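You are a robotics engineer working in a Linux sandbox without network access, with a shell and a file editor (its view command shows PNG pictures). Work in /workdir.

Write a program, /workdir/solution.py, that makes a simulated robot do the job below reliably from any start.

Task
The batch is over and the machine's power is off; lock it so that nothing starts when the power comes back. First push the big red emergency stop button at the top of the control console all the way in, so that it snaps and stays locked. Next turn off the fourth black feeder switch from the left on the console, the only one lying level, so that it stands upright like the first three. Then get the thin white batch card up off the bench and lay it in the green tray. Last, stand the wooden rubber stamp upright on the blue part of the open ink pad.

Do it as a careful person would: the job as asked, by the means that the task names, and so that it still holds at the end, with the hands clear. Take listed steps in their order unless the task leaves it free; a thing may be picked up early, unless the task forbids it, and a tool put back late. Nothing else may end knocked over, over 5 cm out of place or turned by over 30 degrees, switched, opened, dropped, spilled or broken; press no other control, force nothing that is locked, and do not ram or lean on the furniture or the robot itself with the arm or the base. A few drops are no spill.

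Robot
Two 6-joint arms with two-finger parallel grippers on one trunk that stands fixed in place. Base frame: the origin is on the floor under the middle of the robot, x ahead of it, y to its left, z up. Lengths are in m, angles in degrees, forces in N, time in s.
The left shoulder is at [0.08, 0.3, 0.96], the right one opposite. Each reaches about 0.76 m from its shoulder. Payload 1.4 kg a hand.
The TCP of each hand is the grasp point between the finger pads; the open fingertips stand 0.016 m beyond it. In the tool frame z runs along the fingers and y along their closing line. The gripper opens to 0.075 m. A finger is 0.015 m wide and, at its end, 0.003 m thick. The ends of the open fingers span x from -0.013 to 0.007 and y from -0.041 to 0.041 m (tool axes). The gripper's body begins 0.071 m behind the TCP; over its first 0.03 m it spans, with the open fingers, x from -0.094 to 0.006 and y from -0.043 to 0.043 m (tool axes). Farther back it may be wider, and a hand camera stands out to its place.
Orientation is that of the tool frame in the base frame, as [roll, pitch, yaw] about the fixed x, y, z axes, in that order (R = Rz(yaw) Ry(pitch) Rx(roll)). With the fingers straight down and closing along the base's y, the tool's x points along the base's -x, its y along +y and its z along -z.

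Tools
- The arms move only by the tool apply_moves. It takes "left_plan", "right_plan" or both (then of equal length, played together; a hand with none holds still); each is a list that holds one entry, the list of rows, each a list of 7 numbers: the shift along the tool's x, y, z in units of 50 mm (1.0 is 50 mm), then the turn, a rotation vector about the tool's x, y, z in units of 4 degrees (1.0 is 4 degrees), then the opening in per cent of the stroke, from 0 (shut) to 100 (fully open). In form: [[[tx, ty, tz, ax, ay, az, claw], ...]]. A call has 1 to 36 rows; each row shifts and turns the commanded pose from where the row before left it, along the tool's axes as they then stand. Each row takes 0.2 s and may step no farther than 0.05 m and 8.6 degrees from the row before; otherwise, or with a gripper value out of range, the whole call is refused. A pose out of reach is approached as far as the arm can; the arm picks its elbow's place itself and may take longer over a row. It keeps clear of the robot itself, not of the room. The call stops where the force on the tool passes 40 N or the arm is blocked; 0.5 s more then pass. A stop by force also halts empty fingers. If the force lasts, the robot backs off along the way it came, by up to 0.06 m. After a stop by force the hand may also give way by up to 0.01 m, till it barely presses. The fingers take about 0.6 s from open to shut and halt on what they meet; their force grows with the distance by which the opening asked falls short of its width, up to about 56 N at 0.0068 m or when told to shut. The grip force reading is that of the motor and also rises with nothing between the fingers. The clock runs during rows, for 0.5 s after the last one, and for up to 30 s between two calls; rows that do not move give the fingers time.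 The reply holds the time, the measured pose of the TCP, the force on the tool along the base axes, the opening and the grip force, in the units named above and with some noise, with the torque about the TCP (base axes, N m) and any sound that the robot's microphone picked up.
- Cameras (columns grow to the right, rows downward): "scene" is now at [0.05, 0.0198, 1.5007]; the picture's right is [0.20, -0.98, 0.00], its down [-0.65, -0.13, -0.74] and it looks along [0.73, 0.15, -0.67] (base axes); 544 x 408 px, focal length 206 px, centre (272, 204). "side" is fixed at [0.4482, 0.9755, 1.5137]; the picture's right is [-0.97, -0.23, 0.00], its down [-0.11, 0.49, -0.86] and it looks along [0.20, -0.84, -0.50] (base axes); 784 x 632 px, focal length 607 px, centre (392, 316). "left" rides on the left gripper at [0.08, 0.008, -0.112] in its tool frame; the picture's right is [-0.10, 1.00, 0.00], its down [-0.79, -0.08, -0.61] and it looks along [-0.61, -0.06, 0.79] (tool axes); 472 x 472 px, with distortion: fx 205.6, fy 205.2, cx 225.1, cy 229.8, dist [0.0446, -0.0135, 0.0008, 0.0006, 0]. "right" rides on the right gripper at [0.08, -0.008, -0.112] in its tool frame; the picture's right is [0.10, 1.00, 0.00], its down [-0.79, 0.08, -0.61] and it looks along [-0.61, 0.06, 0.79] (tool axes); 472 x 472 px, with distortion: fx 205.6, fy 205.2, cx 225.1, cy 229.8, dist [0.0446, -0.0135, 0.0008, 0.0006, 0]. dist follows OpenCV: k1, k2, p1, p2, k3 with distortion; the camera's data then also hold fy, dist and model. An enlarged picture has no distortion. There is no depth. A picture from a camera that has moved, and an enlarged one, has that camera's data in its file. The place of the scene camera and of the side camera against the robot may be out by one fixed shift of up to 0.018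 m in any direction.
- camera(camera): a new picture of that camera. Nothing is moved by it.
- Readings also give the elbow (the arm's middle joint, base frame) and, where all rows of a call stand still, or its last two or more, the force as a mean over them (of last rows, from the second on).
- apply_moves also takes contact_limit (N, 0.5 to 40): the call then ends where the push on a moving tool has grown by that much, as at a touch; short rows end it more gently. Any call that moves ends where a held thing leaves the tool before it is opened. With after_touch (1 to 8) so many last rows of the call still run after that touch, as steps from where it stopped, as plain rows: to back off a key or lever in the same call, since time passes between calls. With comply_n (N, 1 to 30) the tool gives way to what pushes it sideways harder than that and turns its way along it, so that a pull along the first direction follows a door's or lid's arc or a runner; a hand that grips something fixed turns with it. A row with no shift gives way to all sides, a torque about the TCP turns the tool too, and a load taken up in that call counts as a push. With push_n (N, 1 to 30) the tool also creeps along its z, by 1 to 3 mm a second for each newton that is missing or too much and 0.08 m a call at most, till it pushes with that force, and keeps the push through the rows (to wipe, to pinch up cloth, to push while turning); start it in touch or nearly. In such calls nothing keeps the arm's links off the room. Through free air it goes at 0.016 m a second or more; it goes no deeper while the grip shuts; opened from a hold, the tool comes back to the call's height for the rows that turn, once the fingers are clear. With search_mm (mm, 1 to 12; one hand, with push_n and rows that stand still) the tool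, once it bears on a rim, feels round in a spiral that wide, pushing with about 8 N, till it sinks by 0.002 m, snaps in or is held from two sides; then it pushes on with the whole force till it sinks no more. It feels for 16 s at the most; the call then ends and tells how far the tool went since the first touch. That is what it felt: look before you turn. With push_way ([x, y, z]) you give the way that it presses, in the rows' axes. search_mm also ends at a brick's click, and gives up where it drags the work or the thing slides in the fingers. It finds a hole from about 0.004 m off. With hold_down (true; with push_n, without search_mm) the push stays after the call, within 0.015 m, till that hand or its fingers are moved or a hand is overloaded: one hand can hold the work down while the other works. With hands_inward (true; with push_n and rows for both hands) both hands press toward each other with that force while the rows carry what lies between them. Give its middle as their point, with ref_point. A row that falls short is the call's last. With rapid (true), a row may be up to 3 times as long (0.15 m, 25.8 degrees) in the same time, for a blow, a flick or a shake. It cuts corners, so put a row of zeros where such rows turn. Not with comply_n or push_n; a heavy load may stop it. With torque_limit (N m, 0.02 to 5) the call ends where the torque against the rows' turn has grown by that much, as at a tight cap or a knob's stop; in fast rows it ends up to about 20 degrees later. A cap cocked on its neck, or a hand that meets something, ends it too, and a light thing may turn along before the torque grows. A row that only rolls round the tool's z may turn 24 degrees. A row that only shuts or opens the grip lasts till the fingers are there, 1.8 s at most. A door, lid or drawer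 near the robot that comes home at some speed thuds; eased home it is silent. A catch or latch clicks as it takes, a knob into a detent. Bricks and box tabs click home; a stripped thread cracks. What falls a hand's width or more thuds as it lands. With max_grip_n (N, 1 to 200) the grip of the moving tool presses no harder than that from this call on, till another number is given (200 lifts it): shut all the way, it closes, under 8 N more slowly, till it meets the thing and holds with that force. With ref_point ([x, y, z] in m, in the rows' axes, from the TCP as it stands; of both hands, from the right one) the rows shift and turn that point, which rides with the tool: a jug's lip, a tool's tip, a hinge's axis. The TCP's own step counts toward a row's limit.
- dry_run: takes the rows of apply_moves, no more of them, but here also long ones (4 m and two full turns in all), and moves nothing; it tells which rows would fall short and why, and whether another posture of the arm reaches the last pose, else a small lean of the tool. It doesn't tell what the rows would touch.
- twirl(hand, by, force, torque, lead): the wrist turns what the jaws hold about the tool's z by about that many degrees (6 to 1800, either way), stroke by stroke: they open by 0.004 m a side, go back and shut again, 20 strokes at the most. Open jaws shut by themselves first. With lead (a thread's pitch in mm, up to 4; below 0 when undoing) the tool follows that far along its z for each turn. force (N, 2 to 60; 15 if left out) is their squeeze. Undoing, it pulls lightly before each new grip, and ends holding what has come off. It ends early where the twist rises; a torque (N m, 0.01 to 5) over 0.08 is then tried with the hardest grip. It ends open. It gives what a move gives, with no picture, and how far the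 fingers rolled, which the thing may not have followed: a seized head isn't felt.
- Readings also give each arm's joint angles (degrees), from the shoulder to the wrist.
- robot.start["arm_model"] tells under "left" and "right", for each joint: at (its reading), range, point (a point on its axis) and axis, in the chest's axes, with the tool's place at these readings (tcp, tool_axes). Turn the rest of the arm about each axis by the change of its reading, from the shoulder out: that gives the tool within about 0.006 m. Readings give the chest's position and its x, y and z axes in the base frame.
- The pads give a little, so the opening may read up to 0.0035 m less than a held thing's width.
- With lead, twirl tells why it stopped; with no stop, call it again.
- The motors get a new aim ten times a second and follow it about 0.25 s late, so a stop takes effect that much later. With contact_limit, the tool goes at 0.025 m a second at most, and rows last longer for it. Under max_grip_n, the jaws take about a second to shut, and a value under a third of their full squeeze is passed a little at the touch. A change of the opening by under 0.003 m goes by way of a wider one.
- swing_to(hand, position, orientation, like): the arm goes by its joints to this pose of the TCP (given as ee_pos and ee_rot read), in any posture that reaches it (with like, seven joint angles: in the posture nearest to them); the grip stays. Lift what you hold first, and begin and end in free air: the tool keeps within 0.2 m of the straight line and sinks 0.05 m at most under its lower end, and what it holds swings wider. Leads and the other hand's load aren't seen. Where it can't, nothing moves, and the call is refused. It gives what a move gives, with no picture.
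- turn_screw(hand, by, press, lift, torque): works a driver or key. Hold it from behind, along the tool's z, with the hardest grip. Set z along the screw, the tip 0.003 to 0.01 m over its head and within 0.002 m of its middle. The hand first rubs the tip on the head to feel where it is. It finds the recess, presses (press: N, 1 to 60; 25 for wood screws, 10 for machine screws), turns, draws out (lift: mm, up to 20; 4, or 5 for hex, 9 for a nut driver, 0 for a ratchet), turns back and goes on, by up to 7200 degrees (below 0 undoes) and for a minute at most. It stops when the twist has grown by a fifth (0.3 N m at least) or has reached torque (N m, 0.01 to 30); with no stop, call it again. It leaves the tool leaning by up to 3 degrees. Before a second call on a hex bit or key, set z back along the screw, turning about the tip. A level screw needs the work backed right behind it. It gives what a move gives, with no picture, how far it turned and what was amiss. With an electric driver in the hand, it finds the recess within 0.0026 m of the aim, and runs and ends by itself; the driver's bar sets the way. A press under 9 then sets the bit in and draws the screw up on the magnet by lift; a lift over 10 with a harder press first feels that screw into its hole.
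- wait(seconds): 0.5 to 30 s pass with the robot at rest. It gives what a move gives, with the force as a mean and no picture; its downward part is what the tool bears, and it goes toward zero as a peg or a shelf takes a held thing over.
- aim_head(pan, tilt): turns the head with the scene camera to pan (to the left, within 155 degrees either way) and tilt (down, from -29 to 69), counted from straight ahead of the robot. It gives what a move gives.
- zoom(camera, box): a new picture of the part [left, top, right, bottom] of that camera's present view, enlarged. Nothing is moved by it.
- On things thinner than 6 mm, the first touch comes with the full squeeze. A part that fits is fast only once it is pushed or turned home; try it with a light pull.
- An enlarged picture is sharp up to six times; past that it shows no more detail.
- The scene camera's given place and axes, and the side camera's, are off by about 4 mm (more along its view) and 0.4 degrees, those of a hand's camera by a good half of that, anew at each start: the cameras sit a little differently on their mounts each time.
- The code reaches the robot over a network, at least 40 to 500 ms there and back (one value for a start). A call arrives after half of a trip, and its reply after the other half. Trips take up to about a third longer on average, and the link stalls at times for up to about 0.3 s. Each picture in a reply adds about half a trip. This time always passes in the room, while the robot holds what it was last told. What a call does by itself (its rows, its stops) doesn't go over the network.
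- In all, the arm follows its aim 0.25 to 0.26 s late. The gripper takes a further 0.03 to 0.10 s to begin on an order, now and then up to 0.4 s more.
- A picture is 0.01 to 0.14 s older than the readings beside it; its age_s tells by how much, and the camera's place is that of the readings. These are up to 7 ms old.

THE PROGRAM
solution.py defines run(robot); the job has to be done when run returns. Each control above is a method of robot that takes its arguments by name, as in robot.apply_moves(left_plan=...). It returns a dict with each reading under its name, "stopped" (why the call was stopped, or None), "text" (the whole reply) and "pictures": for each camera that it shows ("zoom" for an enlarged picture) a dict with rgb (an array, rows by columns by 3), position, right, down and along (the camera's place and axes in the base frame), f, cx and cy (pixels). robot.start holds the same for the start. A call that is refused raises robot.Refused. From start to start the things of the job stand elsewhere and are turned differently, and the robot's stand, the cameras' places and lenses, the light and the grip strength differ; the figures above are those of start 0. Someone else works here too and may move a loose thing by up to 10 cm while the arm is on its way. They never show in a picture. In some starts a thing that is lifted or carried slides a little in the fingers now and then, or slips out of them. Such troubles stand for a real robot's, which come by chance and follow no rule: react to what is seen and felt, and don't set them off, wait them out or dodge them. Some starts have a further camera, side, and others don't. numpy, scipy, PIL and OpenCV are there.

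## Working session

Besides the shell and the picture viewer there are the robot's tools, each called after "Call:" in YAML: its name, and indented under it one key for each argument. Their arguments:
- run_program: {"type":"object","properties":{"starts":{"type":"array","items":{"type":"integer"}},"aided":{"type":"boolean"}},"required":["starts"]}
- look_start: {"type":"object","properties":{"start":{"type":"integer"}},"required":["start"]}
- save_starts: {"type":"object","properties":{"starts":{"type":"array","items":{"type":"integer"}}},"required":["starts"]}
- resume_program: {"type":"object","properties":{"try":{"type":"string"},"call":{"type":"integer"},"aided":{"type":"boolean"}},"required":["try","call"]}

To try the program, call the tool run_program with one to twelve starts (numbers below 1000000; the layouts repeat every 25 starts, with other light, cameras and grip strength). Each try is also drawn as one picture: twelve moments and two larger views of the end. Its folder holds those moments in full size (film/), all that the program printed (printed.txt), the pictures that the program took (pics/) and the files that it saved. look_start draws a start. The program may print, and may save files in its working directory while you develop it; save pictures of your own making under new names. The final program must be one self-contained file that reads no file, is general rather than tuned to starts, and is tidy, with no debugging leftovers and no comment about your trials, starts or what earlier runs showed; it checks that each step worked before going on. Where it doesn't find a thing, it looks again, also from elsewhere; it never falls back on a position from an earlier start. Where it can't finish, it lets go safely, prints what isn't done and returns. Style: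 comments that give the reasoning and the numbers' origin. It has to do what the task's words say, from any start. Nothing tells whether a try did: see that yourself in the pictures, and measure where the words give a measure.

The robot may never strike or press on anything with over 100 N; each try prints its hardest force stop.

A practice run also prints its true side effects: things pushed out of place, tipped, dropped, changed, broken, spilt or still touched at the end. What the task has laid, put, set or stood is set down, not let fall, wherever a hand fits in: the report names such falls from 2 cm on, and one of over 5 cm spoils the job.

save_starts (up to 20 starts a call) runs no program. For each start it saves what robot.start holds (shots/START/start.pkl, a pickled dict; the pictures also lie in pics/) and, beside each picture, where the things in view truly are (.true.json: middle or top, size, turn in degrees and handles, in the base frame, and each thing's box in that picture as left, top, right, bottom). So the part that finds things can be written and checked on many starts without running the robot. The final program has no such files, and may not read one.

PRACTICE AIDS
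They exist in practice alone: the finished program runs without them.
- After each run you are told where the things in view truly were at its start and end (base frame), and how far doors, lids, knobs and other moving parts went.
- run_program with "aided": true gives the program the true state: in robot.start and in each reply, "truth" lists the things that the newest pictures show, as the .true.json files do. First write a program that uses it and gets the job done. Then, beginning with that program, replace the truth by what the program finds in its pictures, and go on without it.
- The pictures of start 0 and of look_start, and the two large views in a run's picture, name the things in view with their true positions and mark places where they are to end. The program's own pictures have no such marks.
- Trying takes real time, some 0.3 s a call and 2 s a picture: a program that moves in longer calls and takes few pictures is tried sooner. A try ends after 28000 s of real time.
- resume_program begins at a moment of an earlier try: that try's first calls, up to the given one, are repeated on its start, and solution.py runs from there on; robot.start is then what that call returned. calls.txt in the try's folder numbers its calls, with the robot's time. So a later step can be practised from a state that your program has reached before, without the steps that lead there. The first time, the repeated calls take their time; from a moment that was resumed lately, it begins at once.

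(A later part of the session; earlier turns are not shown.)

```bash
cd /workdir; cat src/c_things.py src/d_arm.py
```

```text
# ---------------------------------------------------------------------------- the console
# Its frame starts on the panel, on the emergency stop's axis: x in, y left, z up.

BENCH_Z, BENCH_FRONT, BENCH_LEFT = -0.295, -0.488, 0.36
CAP_FACE, CAP_TRAVEL = -0.042, 0.008
FEEDERS = [(0.295, -0.16), (0.229, -0.16), (0.163, -0.16), (0.097, -0.16)]  # from the left

# Patches of colour by which the console is first picked out.
MARKS = [("red", (-0.035, 0, 0)), ("yellow", (0, 0, 0)), ("blue", (-0.01, 0.295, -0.09)),
         ("green", (-0.01, 0.229, -0.09)), ("dark", (-0.01, 0.163, -0.09)),
         ("yellow", (-0.01, 0.031, -0.09)), ("dark", (-0.012, 0, -0.16)),
         ("orange", (-0.012, 0.16, -0.243)), ("red", (-0.012, 0.28, -0.243)),
         ("dark", (0, 0.21, 0.01))] + [("dark", (-0.012, y, z)) for y, z in FEEDERS]
MARK_POINTS = np.array([point for _, point in MARKS], float)


def ring(radius, heights):
    """Points round a cylinder about z."""
    a = np.linspace(0, 2 * np.pi, 24, endpoint=False)
    return np.array([(radius * np.cos(t), radius * np.sin(t), z) for z in heights for t in a])


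def knob(y, z, radius, depths):
    return ring(radius, depths)[:, [2, 0, 1]] + [0, y, z]


def cap_part(pressed):
    dome = [knob(0, 0, 0.0203 * np.cos(a), [pressed - 0.033 + 0.0124 * np.sin(a)])
            for a in np.radians([-70, -45, -20, 0, 20, 45])]
    return "red", np.vstack(dome), 1


def switch_parts(place, turn):
    """A feeder switch: a round foot and a bar that stands upright at turn 0."""
    bar = box((-0.024, -0.006), (-0.004, 0.004), (-0.0145, 0.0145)) @ rx(turn).T + [0, *place]
    return [("dark", knob(*place, 0.015, (-0.006, 0)), 0), ("dark", bar, 0)]


def console_parts(pressed, turn):
    parts = [cap_part(pressed), *switch_parts(FEEDERS[3], turn),
             ("dark", box((-0.003, 0), (0.106, 0.3145), (-0.0195, 0.0394)), 0),  # display
             ("yellow", knob(0, 0, 0.0338, [-0.001]), 0),
             ("orange", knob(0.16, -0.243, 0.021, (-0.006, 0)), 0),  # air valve and its bar
             ("orange", box((-0.0246, -0.006), (0.139, 0.181), (-0.247, -0.239)), 0)]
    for colour, y in (("blue", 0.295), ("green", 0.229), ("yellow", 0.031)):
        parts.append((colour, knob(y, -0.09, 0.0114, (-0.011, -0.0025)), 0))
    for place in FEEDERS[:3]:
        parts += switch_parts(place, 0)
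    return parts


def best_by_marks(view, candidates, least):
    """The candidate console whose marks fall on the most patches, and about how many do."""
    blobs = {colour: view.blobs(colour, least) for colour, _ in MARKS}
    best = (0.0, None)
    for pose in candidates:
        pixels = view.project(pose(MARK_POINTS))
        near = 0.012 * view.f[0] / np.linalg.norm(pose(MARK_POINTS) - view.pose.p, axis=1)
        score = sum(np.exp(-0.5 * (np.linalg.norm(blobs[colour] - at, axis=1).min() / r) ** 2)
                    for (colour, _), at, r in zip(MARKS, pixels, near) if len(blobs[colour]))
        if score > best[0]:
            best = (score, pose)
    return best


def consoles_anywhere(view):
    """Upright consoles within an arm's reach or so, with the stop on any red patch."""
    for ray in view.ray(view.blobs("red", 8)):
        for distance in np.arange(0.5, 1.3, 0.025):
            cap = view.pose.p + ray / np.linalg.norm(ray) * distance
            for yaw in heading(ray) + np.arange(-60, 61, 6):
                yield Pose(cap - rz(yaw) @ MARK_POINTS[0], rz(yaw))


def consoles_near(view, pose):
    """The console as a camera would see it that is off by up to 15 degrees and 8 %."""
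    yield pose
    for (colour, _), point in zip(MARKS, pose(MARK_POINTS)):
        to_mark = point - view.pose.p
        for ray in view.ray(view.blobs(colour, 12)):
            swing = Rotation.align_vectors([ray], [to_mark])[0]
            if swing.magnitude() < np.radians(15):
                for roll, farther in itertools.product((-5, 0, 5), (-0.08, 0, 0.08)):
                    spin = Rotation.from_rotvec(ray / np.linalg.norm(ray) * np.radians(roll))
                    turn = (spin * swing).as_matrix()
                    offset = pose.p - view.pose.p + farther * to_mark
                    yield Pose(view.pose.p + turn @ offset, turn @ pose.R)


# ---------------------------------------------------------------------------- loose things
# Their frames start on the bench under their middle (the pad's: under the blue part's),
# with x along the long side.

CARD = np.array([0.0635, 0.038])  # half sizes
TRAY, TRAY_HEIGHT, TRAY_FLOOR = np.array([0.0865, 0.057]), 0.04, 0.003
PAD, PAD_TOP = np.array([0.05, 0.031]), 0.014
BLOCK, KNOB_HEIGHT, KNOB_RADIUS = np.array([0.031, 0.016]), 0.0625, 0.0155


def slab(half, heights):
    return box((-half[0], half[0]), (-half[1], half[1]), heights)


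def stamp_parts():
    block = np.vstack([slab(BLOCK - 0.002, (0.003, 0.018)), slab(BLOCK - [0, 0.002], (0.005, 0.016)),
                       slab(BLOCK - [0.002, 0], (0.005, 0.016))])
    waist = ring(0.007, [0.037])
    ball = [ring(KNOB_RADIUS * np.cos(a), [KNOB_HEIGHT + KNOB_RADIUS * np.sin(a)])
            for a in np.radians([-20, 0, 15, 30, 45, 60, 78])]
    return [("wood", block, 0), ("wood", np.vstack(ball + [waist]), 0),
            ("wood", np.vstack([waist, ring(0.009, [0.018])]), 0)]


PARTS = {
    "card": [("pale", slab(CARD, [0.0005]), 0),
             ("ink", box((-0.044, 0.0115), (0.0155, 0.0272), [0.0005]), 1),  # its two words
             ("ink", box((0.0178, 0.044), (0.0155, 0.0272), [0.0005]), 1)],
    "tray": [("green", slab(TRAY, (0, TRAY_HEIGHT)), 0),
             ("green", slab(TRAY + [0, 0.006], (0.038, TRAY_HEIGHT)), 0)],  # with its lips
    "pad": [("blue", slab(PAD, [PAD_TOP]), 0)],
    "stamp": stamp_parts(),
}
# Cell size of the search, and the farthest that the thing's picture reaches from its foot.
SEARCH = {"card": (0.002, 0.085), "tray": (0.004, 0.17), "pad": (0.003, 0.08),
          "stamp": (0.002, 0.16)}


def stencil(view, pose, bodies, level, cells, step):
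    """What convex bodies cover of a level plane, on a grid round the pose."""
    mask = np.zeros((2 * cells + 1,) * 2, np.uint8)
    for points in bodies:
        rays = pose(points) - view.pose.p
        flat = view.pose.p + rays * ((level - view.pose.p[2]) / np.minimum(rays[:, 2:], -1e-3))
        grid = np.clip((flat - pose.p)[:, :2] / step + cells, -1000, 1000)
        hull = cv2.convexHull(np.round(grid * 16).astype(np.int32))
        cv2.fillConvexPoly(mask, hull, 255, cv2.LINE_AA, 4)
    return mask.astype(np.float32) / 255


def grown(mask, cells):
    return cv2.dilate(mask, cv2.getStructuringElement(cv2.MORPH_ELLIPSE, (2 * cells + 1,) * 2))


def mean_under(image, mask):
    return cv2.matchTemplate(image, mask, cv2.TM_CCORR) / max(mask.sum(), 1)


def search(view, kind, stances, radius, allowed):
    """Slide a thing's shape over the picture laid flat on the bench.

    stances are poses at one place, turned differently. Gives the best score (about 0.7
    for a thing in full view) and its pose, within radius of that place.
    """
    parts, (step, extent), centre = PARTS[kind], SEARCH[kind], stances[0].p
    cells = int(extent / step)
    ticks = step * np.arange(-cells - int(radius / step), cells + int(radius / step) + 1)
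    places = centre + np.stack([*np.meshgrid(ticks, ticks), np.zeros((len(ticks),) * 2)], -1)
    pixels = view.project(places)
    seen = view.shows(pixels).astype(np.float32)
    places = places[cells:-cells, cells:-cells]
    barred = ~allowed(places)
    blur = max(0.1, 0.4 * step * view.f[0] / np.linalg.norm(centre - view.pose.p))

    def flat(image):
        return sample(cv2.GaussianBlur(image, (0, 0), blur), pixels)

    if kind == "card":
        # In bright light the card's rim vanishes, so go by its print on clean paper.
        light = flat(view.balanced().min(2))
        paper = cv2.morphologyEx(light, cv2.MORPH_CLOSE, np.ones((9, 9), np.uint8))
        ink = np.clip((1 - light / (paper + 0.02)) / 0.3, 0, 1) * seen
        bench = np.median(paper[cells:-cells, cells:-cells][~barred]) if (~barred).any() else 1
        unclean = np.maximum(ink, np.clip((0.85 - paper / np.float32(bench)) / 0.2, 0, 1) * seen)
        shade = np.log(paper + 0.02)
    else:
        colour = flat(np.minimum(view.share(parts[0][0]), 1)) * seen
    best = (-1.0, None)
    for stance in stances:
        whole = stencil(view, stance, [p for _, p, _ in parts], centre[2], cells, step)
        beyond = grown(whole, 3) - whole
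        if kind == "card":
            words = stencil(view, stance, [p for _, p, _ in parts[1:]], centre[2], cells, step)
            blank = whole - np.minimum(whole, grown(words, 1))
            rim = mean_under(shade, whole * grown(1 - whole, 3)) - mean_under(shade, beyond)
            inked = mean_under(ink, words)  # letters fill about half of a word; a shadow all
            score = (1.3 * np.minimum(inked, 0.4 + 0.2 * inked) - 2.5 * mean_under(unclean, blank)
                     + np.clip(2 * rim, -0.1, 0.15) - 0.3 * mean_under(1 - seen, whole))
        else:
            score = (mean_under(colour, whole) - mean_under(colour, beyond)
                     + 0.25 * mean_under(1 - seen, whole))
        score[barred] = -1
        i = np.unravel_index(np.argmax(score), score.shape)
        if score[i] > best[0]:
            best = (float(score[i]), Pose(places[i], stance.R))
    return best


# ---------------------------------------------------------------------------- the arms
# Link lengths and ranges are those of robot.start["arm_model"], without its dummy joint.

SHOULDER, UPPER_ARM, WRIST_LINK = 0.02, 0.264, 0.074
FOREARM, HAND = np.array([-0.06, 0.0, 0.245]), np.array([0.044, 0.0, 0.1662])
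LOWEST = np.array([-148.0, -88, 2, -88, 2, -118])
HIGHEST = np.array([173.0, 118, 175, 88, 178, 118])
STROKE, FINGERTIP = 0.075, np.array([-0.003, 0.0, 0.016])
# Friction leaves each joint this far behind its command, whichever way it last moved.
FRICTION_LAG = np.array([0.22, 0.65, 0.38, 0.28, 0.3, 0.26])
# Folded and swung outward: clear of the bench and out of the head camera's way.
PARKED = np.array([-95.0, -15, 105, 70, 90, 0])
NO_LOAD = np.zeros((0, 4))


def hand_balls(width, side):
    """Spheres (x, y, z, radius) round the hand in the tool frame; the fingertips come first."""
    y = width / 2
    pairs = [(-0.003, y + 0.002, 0.008, 0.009), (-0.008, y + 0.004, -0.014, 0.014),
             (-0.012, y + 0.008, -0.04, 0.02), (-0.04, y + 0.006, -0.05, 0.018),
             (-0.014, y + 0.008, -0.066, 0.022), (-0.07, y + 0.004, -0.07, 0.022),
             (-0.018, 0.025, -0.086, 0.026), (-0.072, 0.025, -0.086, 0.026)]
    motors = [(-0.044, 0, -0.125, 0.036), (-0.044, 0, -0.166, 0.04)]
    camera = [(0.035, 0, -0.118, 0.014), (0.08, -0.008 * side, -0.112, 0.02)]
    return np.array([(x, s * y, z, r) for x, y, z, r in pairs for s in (1, -1)] + motors + camera)


def hand_shells(width):
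    """Convex shells round fingers and body, close enough to mask them in the hand's picture."""
    y = width / 2
    finger = np.vstack([box((-0.014, 0.008), (y - 0.002, y + 0.005), [0.018]),
                        box((-0.07, 0.008), (y - 0.002, y + 0.028), (-0.052, -0.071))])
    return [finger, finger * [1, -1, 1], box((-0.094, 0.008), (-0.046, 0.046), (-0.068, -0.092)),
            box((-0.08, -0.005), (-0.032, 0.032), (-0.09, -0.15))]


class Arm:
    """One arm. Its poses and joints are the true ones, as far as its camera has shown them."""

    def __init__(self, robot, name):
        self.robot, self.name = robot, name
        self.side = -1 if name == "left" else 1
        self.base = np.array([0.06, -0.3 * self.side, 0.96])
        # Unknown: six joint offsets (degrees), the arm's shift against the head camera's
        # world (up to 18 mm) and the hand camera's shift on its mount (about 2 mm).
        self.errors = np.zeros(12)
        self.doubt = np.diag(np.square([1, 2, 2.5, 3.5, 2.5, 2.5] + [0.008] * 3 + [0.002] * 3))
        self.read(robot.start)
        self.checked_at = self.joints
        self.aim, self.aim_known = self.reading, False  # the commanded pose
        self.droop, self.way = np.zeros(6), np.zeros(6)
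        self.opening = self.width
        self.load = NO_LOAD  # spheres round what the hand holds

    # ---- kinematics

    def chain(self, q):
        """Elbow, wrist, wrist link's axes, hand's root, TCP and tool axes for joint angles q."""
        a, b, c, d, e, f = np.moveaxis(np.asarray(q, float), -1, 0)
        plane = rz(self.side * a)
        elbow = self.base + plane[..., 0] * SHOULDER + (plane @ ry(b))[..., 2] * UPPER_ARM
        wrist = elbow + plane @ ry(b + c) @ FOREARM
        link = plane @ ry(b + c + d)
        root = wrist + link[..., 2] * WRIST_LINK
        axes = link @ rx(self.side * (e - 90)) @ rz(self.side * f)
        return elbow, wrist, link, root, root + axes @ HAND, axes

    def forward(self, q):
        return Pose(*self.chain(q)[-2:])

    def backward(self, pose):
        """The joint angles of poses, nan where too far; the elbow only bends one way."""
        root = pose(-HAND) - self.base
        azimuth = heading(root)
        axes = rz(-azimuth) @ pose.R
        pitch = wrap(np.degrees(np.arctan2(axes[..., 0, 2], axes[..., 2, 2])) - 120) + 120
        swing = -np.degrees(np.arcsin(np.clip(axes[..., 1, 2], -1, 1)))
        roll = heading((rx(-swing) @ ry(-pitch) @ axes)[..., 0])
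        wrist = apply(rz(-azimuth), root) - ry(pitch)[..., 2] * WRIST_LINK
        out, up = wrist[..., 0] - SHOULDER, wrist[..., 2]
        lower = np.linalg.norm(FOREARM)
        cosine = (out ** 2 + up ** 2 - UPPER_ARM ** 2 - lower ** 2) / (2 * UPPER_ARM * lower)
        bend = np.arccos(np.where(np.abs(cosine) > 1, np.nan, cosine))
        shoulder = np.degrees(np.arctan2(out, up)
                              - np.arctan2(lower * np.sin(bend), UPPER_ARM + lower * cosine))
        elbow = np.degrees(bend - np.arctan2(FOREARM[0], FOREARM[2]))
        return np.stack([self.side * azimuth, shoulder, elbow, pitch - shoulder - elbow,
                         90 + self.side * swing, self.side * roll], -1)

    def solve(self, pose):
        return self.backward(pose.shifted(-self.errors[6:9]))

    def leeway(self, q):
        """Degrees left to the nearest joint limit; the elbow is straight at 14."""
        q = np.asarray(q) - self.errors[:6]
        least = np.minimum(np.minimum(q - LOWEST, HIGHEST - q).min(-1), (q[..., 2] - 14) / 2)
        return np.nan_to_num(least, nan=-90.0)

    @property
    def joints(self):
        return self.read_joints + self.errors[:6]

    @property
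    def pose(self):
        return self.forward(self.joints).shifted(self.errors[6:9])

    def balls(self, q, width, load):
        """Centres (posture, sphere, xyz) and radii of spheres round hand, load and links."""
        elbow, wrist, link, root, tcp, axes = self.chain(np.atleast_2d(q))
        hand = np.vstack([hand_balls(width, self.side), load])
        links = [(root - 0.062 * link[..., 0], 0.04), (wrist, 0.045), (elbow, 0.05)]
        links += [(wrist + t * (elbow - wrist), 0.036) for t in (0.25, 0.5, 0.75)]
        links += [(self.base + t * (elbow - self.base), 0.04) for t in (0.3, 0.65)]
        centres = np.concatenate([tcp[:, None] + hand[:, :3] @ np.swapaxes(axes, 1, 2),
                                  np.stack([centre for centre, _ in links], 1)], 1)
        return centres + self.errors[6:9], np.append(hand[:, 3], [r for _, r in links])

    # ---- calibration

    def camera_pose(self, mount, errors):
        tool = self.forward(self.read_joints + errors[:6]).shifted(errors[6:9])
        return tool * mount.shifted(errors[9:])

    def learn(self, fit, truly, sigma):
        """Kalman update of the errors from a thing seen at fit.pose that is truly elsewhere."""
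        # Sag and play change with the posture: by about a degree a joint over a wide move.
        moved = np.abs(self.joints - self.checked_at).sum()
        self.doubt[:6, :6] += np.eye(6) * (0.02 + 0.004 * moved)
        seen = fit.view.pose.inverse() * fit.pose
        noise = np.linalg.inv(fit.information + np.diag(spread(1.0, 60) ** -2.0))
        noise += np.diag(sigma ** 2)
        change = np.zeros(12)
        for _ in range(3):
            here = self.camera_pose(fit.view.mount, self.errors + change) * seen
            slope = np.array([(self.camera_pose(fit.view.mount, self.errors + change + step)
                               * seen).minus(here) for step in 1e-5 * np.eye(12)]).T / 1e-5
            gain = self.doubt @ slope.T @ np.linalg.inv(slope @ self.doubt @ slope.T + noise)
            change = gain @ (truly.minus(here) + slope @ change)
        self.errors = self.errors + change
        self.doubt -= gain @ slope @ self.doubt
        self.checked_at = self.joints
        fit.view.pose = self.camera_pose(fit.view.mount, self.errors)
        return fit.view.pose * seen

    def view(self, box=None):
        """A picture of the hand camera, or of a part of it enlarged."""
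        view = View(picture(self.robot, self.name, box))
        view.mount = self.reading.inverse() * view.pose
        view.pose = self.camera_pose(view.mount, self.errors)
        tool = view.pose * view.mount.inverse()
        for shell in hand_shells(self.width):
            view.hide(tool(shell))
        return view

    # ---- motion

    def read(self, reply):
        self.reply = reply
        axes = Rotation.from_euler("xyz", reply[self.name + "_ee_rot"], degrees=True)
        self.reading = Pose(reply[self.name + "_ee_pos"], axes.as_matrix())
        self.read_joints = np.delete(reply[self.name + "_joint angles"], 2).astype(float)
        finer = self.backward(self.reading)  # the joints are only read to 0.1 degrees
        if np.abs(finer - self.read_joints).max() < 0.3:
            self.read_joints = finer
        self.width = reply[self.name + "_width"]
        self.force = np.array(reply[self.name + "_wrist_force"], float)

    def send(self, aims, **options):
        """Command poses, one a row; gives the reason if the robot stopped on the way."""
        for first in range(0, len(aims), 36):
            rows = []
            for aim in aims[first:first + 36]:
                step = self.aim.inverse() * aim
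                turn = Rotation.from_matrix(step.R).as_rotvec(degrees=True)
                rows.append([float(v) for v in (*step.p / 0.05, *turn / 4,
                                                np.clip(100 * self.opening / STROKE, 0, 100))])
                self.aim = aim
            self.read(self.robot.apply_moves(**{self.name + "_plan": [rows]}, **options))
            fell_short = any("out of reach" in key for key in self.reply)
            if self.reply["stopped"] or fell_short or "push_n" in options:
                # The robot has moved the command itself, to about where the hand stands.
                self.aim, self.aim_known = self.reading, False
                self.droop, self.way = np.zeros(6), np.zeros(6)
            if self.reply["stopped"]:
                return self.reply["stopped"]
        return None

    def follow(self, path, free=True, **options):
        """Go through joint angles, commanding each joint ahead by its friction and droop."""
        start = last = self.read_joints
        aims, aim = [], self.aim
        for q in np.asarray(path) - self.errors[:6]:
            self.way = np.where(np.abs(q - last) > 0.08, np.sign(q - last), self.way)
            command = np.clip(q + self.droop + self.way * FRICTION_LAG, LOWEST + 1, HIGHEST - 1)
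            aims += between(aim, self.forward(command), 0.045, 8)
            last, aim = q, aims[-1]
        stopped = self.send(aims, **options)
        if free and not stopped and self.way.any():
            lag = command - self.read_joints - self.way * FRICTION_LAG
            moved = np.abs(self.read_joints - start) > 0.15
            wanting = (last - self.read_joints) * self.way > 0
            self.droop = np.where(moved | wanting, np.clip(lag, -3, 3), self.droop)
        return stopped

    def line(self, goal, step=0.012, turn=4, start=None, **options):
        """Move straight to a pose, by at most step and turn in each row of 0.2 s."""
        path = [self.solve(pose) for pose in between(start or self.pose, goal, step, turn)]
        if self.leeway(path).min() < 0:
            raise Trouble(f"the {self.name} arm cannot reach along that line")
        return self.follow(path, **options)

    def settle(self, goal, within=0.0015):
        for _ in range(4):
            distance, angle = goal.gap(self.pose)
            if distance < within and angle < 1:
                break
            self.line(goal)

    def grip(self, opening, **options):
        self.opening = opening
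        return self.send([self.aim] * 3, **options)

    def renew_aim(self):
        """In free air, make the commanded pose known again by naming it outright."""
        if not self.aim_known:
            aim = self.forward(np.clip(self.read_joints, LOWEST + 1, HIGHEST - 1))
            angles = Rotation.from_matrix(aim.R).as_euler("xyz", degrees=True)
            try:
                self.read(self.robot.swing_to(hand=self.name, position=aim.p.tolist(),
                                              orientation=angles.tolist()))
            except self.robot.Refused:
                return
            self.aim, self.aim_known = aim, True
            self.droop = np.zeros(6)

    def sweep(self, corners, speed=1.0):
        """Move by the joints through the given postures."""
        path = []
        for start, end in zip([self.joints] + corners, corners):
            fine = np.linspace(start, end, 40)
            tcp, axes = self.chain(fine)[-2:]
            turns = Rotation.from_matrix(axes[1:] @ np.swapaxes(axes[:-1], 1, 2)).magnitude()
            rows = max(np.linalg.norm(np.diff(tcp, axis=0), axis=1).max() / 0.03,
                       np.degrees(turns).max() / 6.5, np.abs(end - start).max() / 39 / 6)
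            path += list(np.linspace(start, end, int(39 * rows / speed) + 2)[1:])
        stopped = self.follow(path)
        if stopped:
            raise Trouble(f"the {self.name} arm was stopped on its way: {stopped}")


def picture(robot, camera, box=None):
    if box is None:
        return robot.camera(camera=camera)["pictures"][camera]
    return robot.zoom(camera=camera, box=[int(v) for v in box])["pictures"]["zoom"]
```

```bash
cd /workdir; cat src/e_room.py src/f_console.py
```

```text
# ---------------------------------------------------------------------------- the room

# What is fixed, as boxes (x, y, z ranges) in the console's frame.
FIXTURES = [
    ((BENCH_FRONT, 0.6), (-2.0, BENCH_LEFT), (BENCH_Z - 0.04, BENCH_Z)),  # bench top
    ((-0.5, 0.6), (-2.0, BENCH_LEFT), (-1.2, -0.363)),  # drawers with their handles
    ((-0.025, 0.3), (-0.085, 0.34), (BENCH_Z, 0.07)),  # console with its knobs
    ((-0.045, 0), (-0.021, 0.021), (-0.021, 0.021)),  # emergency stop
    ((-0.085, 0.3), (-0.55, -0.115), (BENCH_Z, -0.215)),  # feet of the press and the tester
    ((-0.04, 0.3), (-0.55, -0.115), (BENCH_Z, 0.02)),  # their columns
    ((-0.235, 0.3), (-2.0, -0.57), (BENCH_Z, -0.27)),  # scale
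    ((-0.24, 0.3), (-2.0, -0.78), (BENCH_Z, -0.23)),  # bins
]
# Boxes round the loose things, in their own frames. The pad's lid lies open toward its y.
BULK = {
    "stamp": [((-0.031, 0.031), (-0.016, 0.016), (0, 0.02)),
              ((-0.015, 0.015), (-0.015, 0.015), (0, 0.078))],
    "tray": [((-0.0865, 0.0865), (-0.063, 0.063), (0, TRAY_HEIGHT))],
    "pad": [((-0.055, 0.055), (-0.036, 0.108), (0, 0.016))],
    "card": [],
}
BALL = np.array([d / np.linalg.norm(d) for d in box(*[(-1, 0, 1)] * 3) if d.any()])


def distances(points, boxes):
    """Least distance of each point from boxes given as (frame, ranges); below 0 inside."""
    least = np.full(points.shape[:-1], np.inf)
    for frame, ranges in boxes:
        ranges = np.array(ranges)
        out = np.abs(frame.local(points) - ranges.mean(1)) - np.ptp(ranges, axis=1) / 2
        distance = np.linalg.norm(np.maximum(out, 0), axis=-1) + np.minimum(out.max(-1), 0)
        least = np.minimum(least, distance)
    return least


class Room:
    """Where things are, in the head camera's world, and how the arms get round them."""

    def __init__(self, robot):
        self.robot = robot
        self.arms = [Arm(robot, "left"), Arm(robot, "right")]
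        self.levelling = np.eye(3)  # corrects the head camera's tilt on its mount
        self.console = None
        self.things = {}
        self.pressed, self.switch_turn = 0.0, 90.0

    @property
    def bench(self):
        return self.console.p[2] + BENCH_Z

    def inset(self, point):
        """How far a point lies in from the bench's front edge."""
        return self.console.local(point)[0] - BENCH_FRONT

    # ---- looking with the head

    def head_view(self, box=None):
        view = View(picture(self.robot, "scene", box))
        view.pose = Pose(view.pose.p, view.pose.R @ self.levelling)
        for arm in self.arms:
            centres, radii = arm.balls(arm.joints, arm.width, NO_LOAD)
            for centre, radius in zip(centres[0], radii):
                view.hide(centre + BALL * (1.15 * radius + 0.003))
        return view

    def aim_head(self, point):
        pan, tilt = self.facing(point)
        self.robot.aim_head(pan=float(pan), tilt=float(np.clip(tilt, 20, 65)))

    def facing(self, point):
        to_point = point - self.robot.start["pictures"]["scene"]["position"]
        return heading(to_point), -heading([np.hypot(*to_point[:2]), to_point[2]])

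    @staticmethod
    def frame(view, points):
        """The box of a picture that holds the points, enlarged by five times at the most."""
        pixels = view.project(points)
        size = np.array([view.width, view.height])
        part = np.clip((np.ptp(pixels, axis=0) / size).max(), 0.2, 0.98) * size
        corner = np.clip((pixels.min(0) + pixels.max(0) - part) / 2, 0, size - part)
        return [*corner, *(corner + part)]

    def find_console(self):
        panel = box((-0.04, 0), (-0.07, 0.35), (-0.29, 0.06))
        for pan in (None, 0, 45, -45, 90, -90):
            if pan is not None:
                self.robot.aim_head(pan=pan, tilt=35)
            view = self.head_view()
            score, guess = best_by_marks(view, consoles_anywhere(view), 5)
            if score < 5:
                continue
            # The middle of the free bench: from there the camera takes in the whole job.
            self.aim_head(guess([-0.22, -0.03, BENCH_Z]))
            near = self.head_view(self.frame(self.head_view(), guess(panel)))
            _, start = best_by_marks(near, consoles_near(near, guess), 12)
            fit = Fit(near, console_parts(0, 90), start, guess, spread(0.1, (0.5, 0.5, 20)),
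                      (14, 10, 7, 4, 3, 3))
            if fit.agree > 0.6 and fit.count > 150:
                # The console stands upright, so any lean that it shows is the camera's.
                upright = Rotation.align_vectors([UP], [fit.pose.R[:, 2]])[0].as_matrix()
                self.levelling = near.pose.R.T @ upright @ near.pose.R
                self.console = Pose(near.pose.p + upright @ (fit.pose.p - near.pose.p),
                                    upright @ fit.pose.R)
                return
        raise Trouble("the console was not found")

    def on_bench(self, places):
        """Whether loose things can be there: in front of the machines and short of the bins."""
        x, y, _ = np.moveaxis(self.console.local(places), -1, 0)
        return (x > BENCH_FRONT - 0.01) & (x < -0.03) & (y > -0.65) & (y < BENCH_LEFT)

    def stances(self, kind, place):
        turns = np.arange(0, 360, 6) if kind == "card" else np.arange(0, 180, 10)
        return [Pose([*place[:2], self.bench], rz(turn)) for turn in turns]

    def surround(self, kind, pose, margin):
        points = pose(np.vstack([points for _, points, _ in PARTS[kind]]))
        return (points[:, None] + margin * BALL).reshape(-1, 3)

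    def locate(self, kind, wide, enlarge, place, radius, sigma):
        """Seek a thing round a place in a picture, and fit it in an enlarged one; or None."""
        barred = []

        def allowed(places):
            far = [np.linalg.norm(places - p, axis=-1) > 0.04 for p in barred]
            return np.all([self.on_bench(places)] + far, axis=0)

        for _ in range(3):
            score, rough = search(wide, kind, self.stances(kind, place), radius, allowed)
            if score < 0.18:
                break
            barred.append(rough.p)
            margin = 0.02 + 0.04 * np.linalg.norm(rough.p - wide.pose.p)
            near = enlarge(self.frame(wide, self.surround(kind, rough, margin)))
            score, guess = search(near, kind, self.stances(kind, rough.p), 0.04, self.on_bench)
            if score > 0.25:
                fit = Fit(near, PARTS[kind], guess, guess, sigma)
                if fit.agree > 0.5 and fit.count > 20:
                    return fit
        return None

    def note(self, kind, pose, view):
        """Remember a thing's place, standing level on the bench."""
        pose = Pose([*pose.p[:2], self.bench], rz(pose.yaw))
        if kind == "pad":
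            # The blue part looks the same both ways round; the dark lid tells which it is.
            lid = box((-0.03, 0, 0.03), (0.05, 0.07, 0.09), [0.005])
            sides = [view.project(pose(lid * [1, side, 1])) for side in (1, -1)]
            dark = [np.where(view.shows(pixels), sample(view.share("dark"), pixels[None])[0], 0.3)
                    for pixels in sides]
            if dark[1].mean() > dark[0].mean():
                pose = pose * Pose(R=rz(180))
        self.things[kind] = pose
        return pose

    def spot(self, kind, view):
        """Find a thing anywhere on the bench in a picture of the head camera; or None."""
        fit = self.locate(kind, view, self.head_view, self.console([-0.26, -0.14, BENCH_Z]), 0.55,
                          spread((0.03, 0.03, 0.001), (0.2, 0.2, 30)))
        return fit and self.note(kind, fit.pose, fit.view)

    # ---- looking with a hand

    def sight_console(self, arm):
        """Calibrate the arm on the console; gives the picture, or None if it is not in it."""
        view = arm.view()
        _, start = best_by_marks(view, consoles_near(view, self.console), 12)
        fit = Fit(view, console_parts(self.pressed, self.switch_turn), start or self.console,
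                  self.console, spread(0.03, 4))
        if fit.agree < 0.65 or fit.count < 50:
            return None
        arm.learn(fit, self.console, spread(0.0005, 0.2))
        return view

    def sight(self, arm, kind, moved=False):
        """Measure a thing from the hand, calibrating the arm; None if it is not in view."""
        before = self.things[kind]
        fit = self.locate(kind, arm.view(), arm.view, before.p, 0.13,
                          spread((0.03, 0.03, 0.012), (3, 3, 30)))
        if fit is None:
            return None
        # The bench gives its height and level. If it has not been moved, the head camera's
        # measure also gives its place.
        turned = wrap(fit.pose.yaw - before.yaw, 180)
        if np.linalg.norm((fit.pose.p - before.p)[:2]) < 0.02 and abs(turned) < 8 and not moved:
            truly = Pose(before.p, rz(fit.pose.yaw - turned))
            sigma = spread((0.004, 0.004, 0.001), (0.3, 0.3, 1.5))
        else:
            truly = Pose([*fit.pose.p[:2], self.bench], rz(fit.pose.yaw))
            sigma = spread((0.3, 0.3, 0.001), (0.3, 0.3, 60))
        return self.note(kind, arm.learn(fit, truly, sigma), fit.view)

    def confirm(self, arm, kind, within):
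        """The thing's pose as the hand sees it, provided that it still lies where it lay."""
        before = self.things[kind]
        pose = self.sight(arm, kind)
        if pose is None:
            raise Trouble(f"the {arm.name} hand's camera does not see the {kind}")
        if np.linalg.norm(pose.p - before.p) > within or abs(wrap(pose.yaw - before.yaw, 180)) > 6:
            raise Trouble(f"the {kind} is no longer where it was")
        return pose

    # ---- keeping clear

    def obstacles(self, skip=()):
        boxes = [(self.console, ranges) for ranges in FIXTURES]
        return boxes + [(pose, ranges) for kind, pose in self.things.items()
                        if kind not in skip for ranges in BULK[kind]]

    def clearance(self, arm, q, width=None, load=None, skip=(), touching=False, also=()):
        """For each posture, the least gap to the room and the rest of the robot.

        With touching, the fingers' last 45 mm are left out.
        """
        centres, radii = arm.balls(q, arm.opening if width is None else width,
                                   arm.load if load is None else load)
        if touching:
            centres, radii = centres[:, 4:], radii[4:]
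        gaps = distances(centres, self.obstacles(skip) + list(also)) - radii
        other = self.arms[arm is self.arms[0]]
        places, sizes = other.balls(other.joints, other.width, other.load)
        feet = [a.base - UP * down for a in (other, arm) for down in (0, 0.05, 0.1)]
        places, sizes = np.vstack([places[0], feet]), np.append(sizes, [0.055] * 6)
        apart = np.linalg.norm(centres[:, :, None] - places, axis=-1) - sizes - radii[:, None]
        apart[:, -5:, -3:] = np.inf  # the upper arm and forearm start at their own foot
        return np.minimum(gaps, apart.min(2)).min(1)

    def rate(self, arm, poses, **options):
        """How well an arm takes all these poses, for each of their stack: 0 to 2, or -inf."""
        q = np.array([np.atleast_2d(arm.solve(pose)) for pose in poses])
        leeway = arm.leeway(q).min(0)
        gap = np.zeros(len(leeway))
        reached = leeway > 3
        if reached.any():
            gap[reached] = np.min([self.clearance(arm, each[reached], **options) for each in q], 0)
        rating = np.minimum(leeway / 15, 1) + np.minimum(gap / 0.025, 1)
        return np.where(gap > 0.003, rating, -np.inf)

    def choose(self, what, rating_of, arms=None):
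        """The arm and the number of the option that are rated best."""
        arms = arms or self.arms
        ratings = np.array([rating_of(arm) for arm in arms])
        if not np.isfinite(ratings).any():
            raise Trouble(f"no clear way to {what}")
        which, option = np.unravel_index(np.argmax(ratings), ratings.shape)
        return arms[which], option

    def keeps_clear(self, arm, ends, margin):
        """A test for postures on a way. Its ends may be close to things; the rest may not."""
        end_gaps, end_places = self.clearance(arm, ends), arm.chain(ends)[4]

        def clear(q):
            away = np.linalg.norm(arm.chain(q)[4][:, None] - end_places, axis=-1)
            needed = np.minimum(margin, (end_gaps - 0.003 + 0.2 * away).min(1))
            return self.clearance(arm, q) >= needed

        return clear

    def route(self, arm, goal, margin):
        """Postures through which the arm gets clear to the goal: a lazily checked road map."""
        start = arm.joints
        ends = np.array([start, goal])
        clear = self.keeps_clear(arm, ends, margin)
        nodes = []
        for end in ends:
            pose = arm.forward(end)
            nodes += [arm.backward(pose.shifted(up * UP - back * pose.R[:, 2]))
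                      for up in (0, 0.05, 0.1, 0.16) for back in (0, 0.05, 0.1) if up or back]
            nodes += [[end[0], -15, 100, bend, *end[4:]] for bend in (0, 45)]
        chance = np.random.default_rng(0)
        nodes += list(start + chance.random((120, 1)) * (goal - start)
                      + chance.normal(0, 22, (120, 6)) - [0, 15, 10, 0, 0, 0])
        nodes = np.array(nodes)[arm.leeway(nodes) > 4]
        nodes = np.vstack([ends, nodes[clear(nodes)]])
        cost = 10 + np.linalg.norm((nodes[:, None] - nodes) * [1, 1, 1, 0.6, 0.6, 0.4], axis=-1)
        checked = set()
        for _ in range(1500):
            length, previous = dijkstra(cost, indices=0, return_predecessors=True)
            if not np.isfinite(length[1]):
                break
            way = [1]
            while way[0] != 0:
                way.insert(0, previous[way[0]])
            for i, j in set(zip(way, way[1:])) - checked:
                count = int(np.abs(nodes[i] - nodes[j]).max() / 2) + 2
                if clear(np.linspace(nodes[i], nodes[j], count)).all():
                    checked.add((i, j))
                else:
                    cost[i, j] = cost[j, i] = np.inf
                    break
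            else:
                return list(nodes[way[1:]])
        raise Trouble(f"no clear way for the {arm.name} arm")

    def travel(self, arm, goal, speed=1.0):
        """Take the arm to a pose or posture. The margin covers an arm not yet calibrated."""
        arm.renew_aim()
        q = arm.solve(goal) if isinstance(goal, Pose) else goal
        if arm.leeway(q) < 0:
            raise Trouble(f"the {arm.name} arm cannot reach there")
        for margin in (0.05, 0.03, 0.015):
            try:
                corners = self.route(arm, q, margin)
                break
            except Trouble:
                if margin == 0.015:
                    raise
        arm.sweep(corners, speed)

    def carry(self, arm, goal):
        """Carry a thing low and over the bench, where a slip does the least harm."""
        start, inward = arm.pose, self.console.R[:, 0]
        overhang = max(0, 0.06 - self.inset(start(arm.load[:, :3].mean(0))))
        for height in max(start.p[2], goal.p[2]) + np.arange(0, 0.15, 0.02):
            corners = [start, start.shifted((height - start.p[2]) * UP + overhang * inward),
                       goal.shifted((height - goal.p[2]) * UP), goal]
            path = np.array([arm.solve(pose) for a, b in zip(corners, corners[1:])
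                             for pose in between(a, b, 0.012, 4)])
            if arm.leeway(path).min() > 2 and np.abs(np.diff(path, axis=0)).max() < 15:
                if self.keeps_clear(arm, path[[0, -1]], 0.02)(path).all():
                    stopped = arm.follow(path)
                    if stopped:
                        raise Trouble(f"the {arm.name} arm was stopped on its way: {stopped}")
                    return
        self.travel(arm, goal, 0.5)

    def park(self, arm):
        if np.abs(arm.joints - PARKED).max() > 10:
            self.travel(arm, PARKED)

    def take(self, arm, goal, opening):
        """Bring one arm to a pose, with the other one out of the way."""
        self.park(self.arms[arm is self.arms[0]])
        arm.opening = opening
        self.travel(arm, goal)

    def fold_arms(self):
        """Before the room is known: up from the bench's edge, in to the shoulder, then aside."""
        for arm in self.arms:
            rise = max(0, 1.02 - arm.pose.p[2])
            arm.send(between(arm.aim, arm.aim.shifted(rise * UP), 0.03, 5))
            arm.renew_aim()
            arm.sweep([np.append(arm.joints[0], PARKED[1:]), PARKED])


# ---------------------------------------------------------------------------- the console's steps

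def fingertips_at(point, axes):
    return Pose(point, axes) * Pose(-FINGERTIP)


def face_console(room, arm, goal, gaps, opening):
    """Close in on a pose at the panel in stages, calibrating the arm at each."""
    inward = room.console.R[:, 0]
    room.take(arm, goal.shifted(-gaps[0] * inward), opening)
    for gap in gaps:
        arm.settle(goal.shifted(-gap * inward), 0.004)
        view = room.sight_console(arm)
        if view is None:
            raise Trouble(f"the {arm.name} hand's camera does not make out the console")
    arm.settle(goal.shifted(-gaps[-1] * inward))
    return view


def likeliest(view, pose, values, parts_of):
    """The value for which the parts' outline lies best on the picture's edges, and how well."""
    scores = []
    for value in values:
        parts = parts_of(value)
        _, local, normals = outline(view, pose, parts)
        if len(local) < 8:
            return None, 0.0
        off = find_edges(view, parts[0][0], view.project(pose(local)), normals, 8)
        scores.append(np.nan_to_num(np.exp(-0.5 * (off / 1.5) ** 2)).mean())
    return values[int(np.argmax(scores))], max(scores)


def read_console(room, arm):
    """Measure the stop's travel and the switch's turn in an enlarged picture of the head."""
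    panel = box((-0.04, 0), (-0.05, 0.33), (-0.27, 0.05))
    view = room.head_view(room.frame(room.head_view(), room.console(panel)))
    return view


def push_stop(room):
    console = room.console
    inward = console.R[:, 0]
    options = []
    for arm, yaw, pitch, roll in itertools.product(room.arms, (0, 12, -12, 24, -24), (0, 10, -10),
                                                   (0, -45, -90)):
        goal = fingertips_at(console([CAP_FACE, 0, 0]),
                             console.R @ rz(yaw) @ ry(90 + pitch) @ rz(roll))
        poses = [goal.shifted(d * inward) for d in (-0.09, -0.025, 0.02)]
        rating = room.rate(arm, poses, width=0, touching=True)
        options.append((rating - (abs(yaw) + abs(pitch)) / 40 - abs(roll + 45) / 300, arm, goal))
    arm, goal = best_of(options, "the emergency stop")
    face_console(room, arm, goal, (0.09, 0.025), 0.0)
    arm.line(goal.shifted(0.03 * inward), step=0.003, free=False, contact_limit=30)
    arm.line(goal.shifted(-0.07 * inward))
    room.pressed = CAP_TRAVEL
    room.sight_console(arm)


def turn_switch(room):
    console = room.console
    inward = console.R[:, 0]
    hub = Pose(console([-0.009, *FEEDERS[3]]), console.R)

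    def hold(turn, lean):
        """The hand on the bar at that turn, leaning about its closing line."""
        return hub * Pose([0, 0, 0], rx(turn) @ ry(90 + lean)) * Pose([0, 0, -FINGERTIP[2]]) * Pose([0.003, 0, 0])

    options = []
    for arm, lean in itertools.product(room.arms, (0, 8, 16, 24, -8)):
        poses = [hold(turn, lean) for turn in (90, 68, 45, 22, -8)]
        poses += [poses[0].shifted(-0.07 * inward), poses[-1].shifted(-0.04 * inward)]
        options.append((room.rate(arm, poses, width=0.03, touching=True) - abs(lean) / 40, arm, lean))
    arm, lean = best_of(options, "the feeder switch")
    goal = hold(90, lean)
    face_console(room, arm, goal, (0.07, 0.035), 0.032)
    arm.line(goal, step=0.005)
    arm.settle(goal)
    arm.view()
    arm.grip(0, max_grip_n=30)
    arm.view()
    for a in range(90,-8,-14):
        arm.follow([arm.solve(hold(turn, lean)) for turn in np.arange(a-3.5, a-14.1, -3.5)], free=False)
    arm.grip(0.032)
    arm.line(arm.pose.shifted(-0.05 * inward))
    room.switch_turn = 0
    room.sight_console(arm)
```

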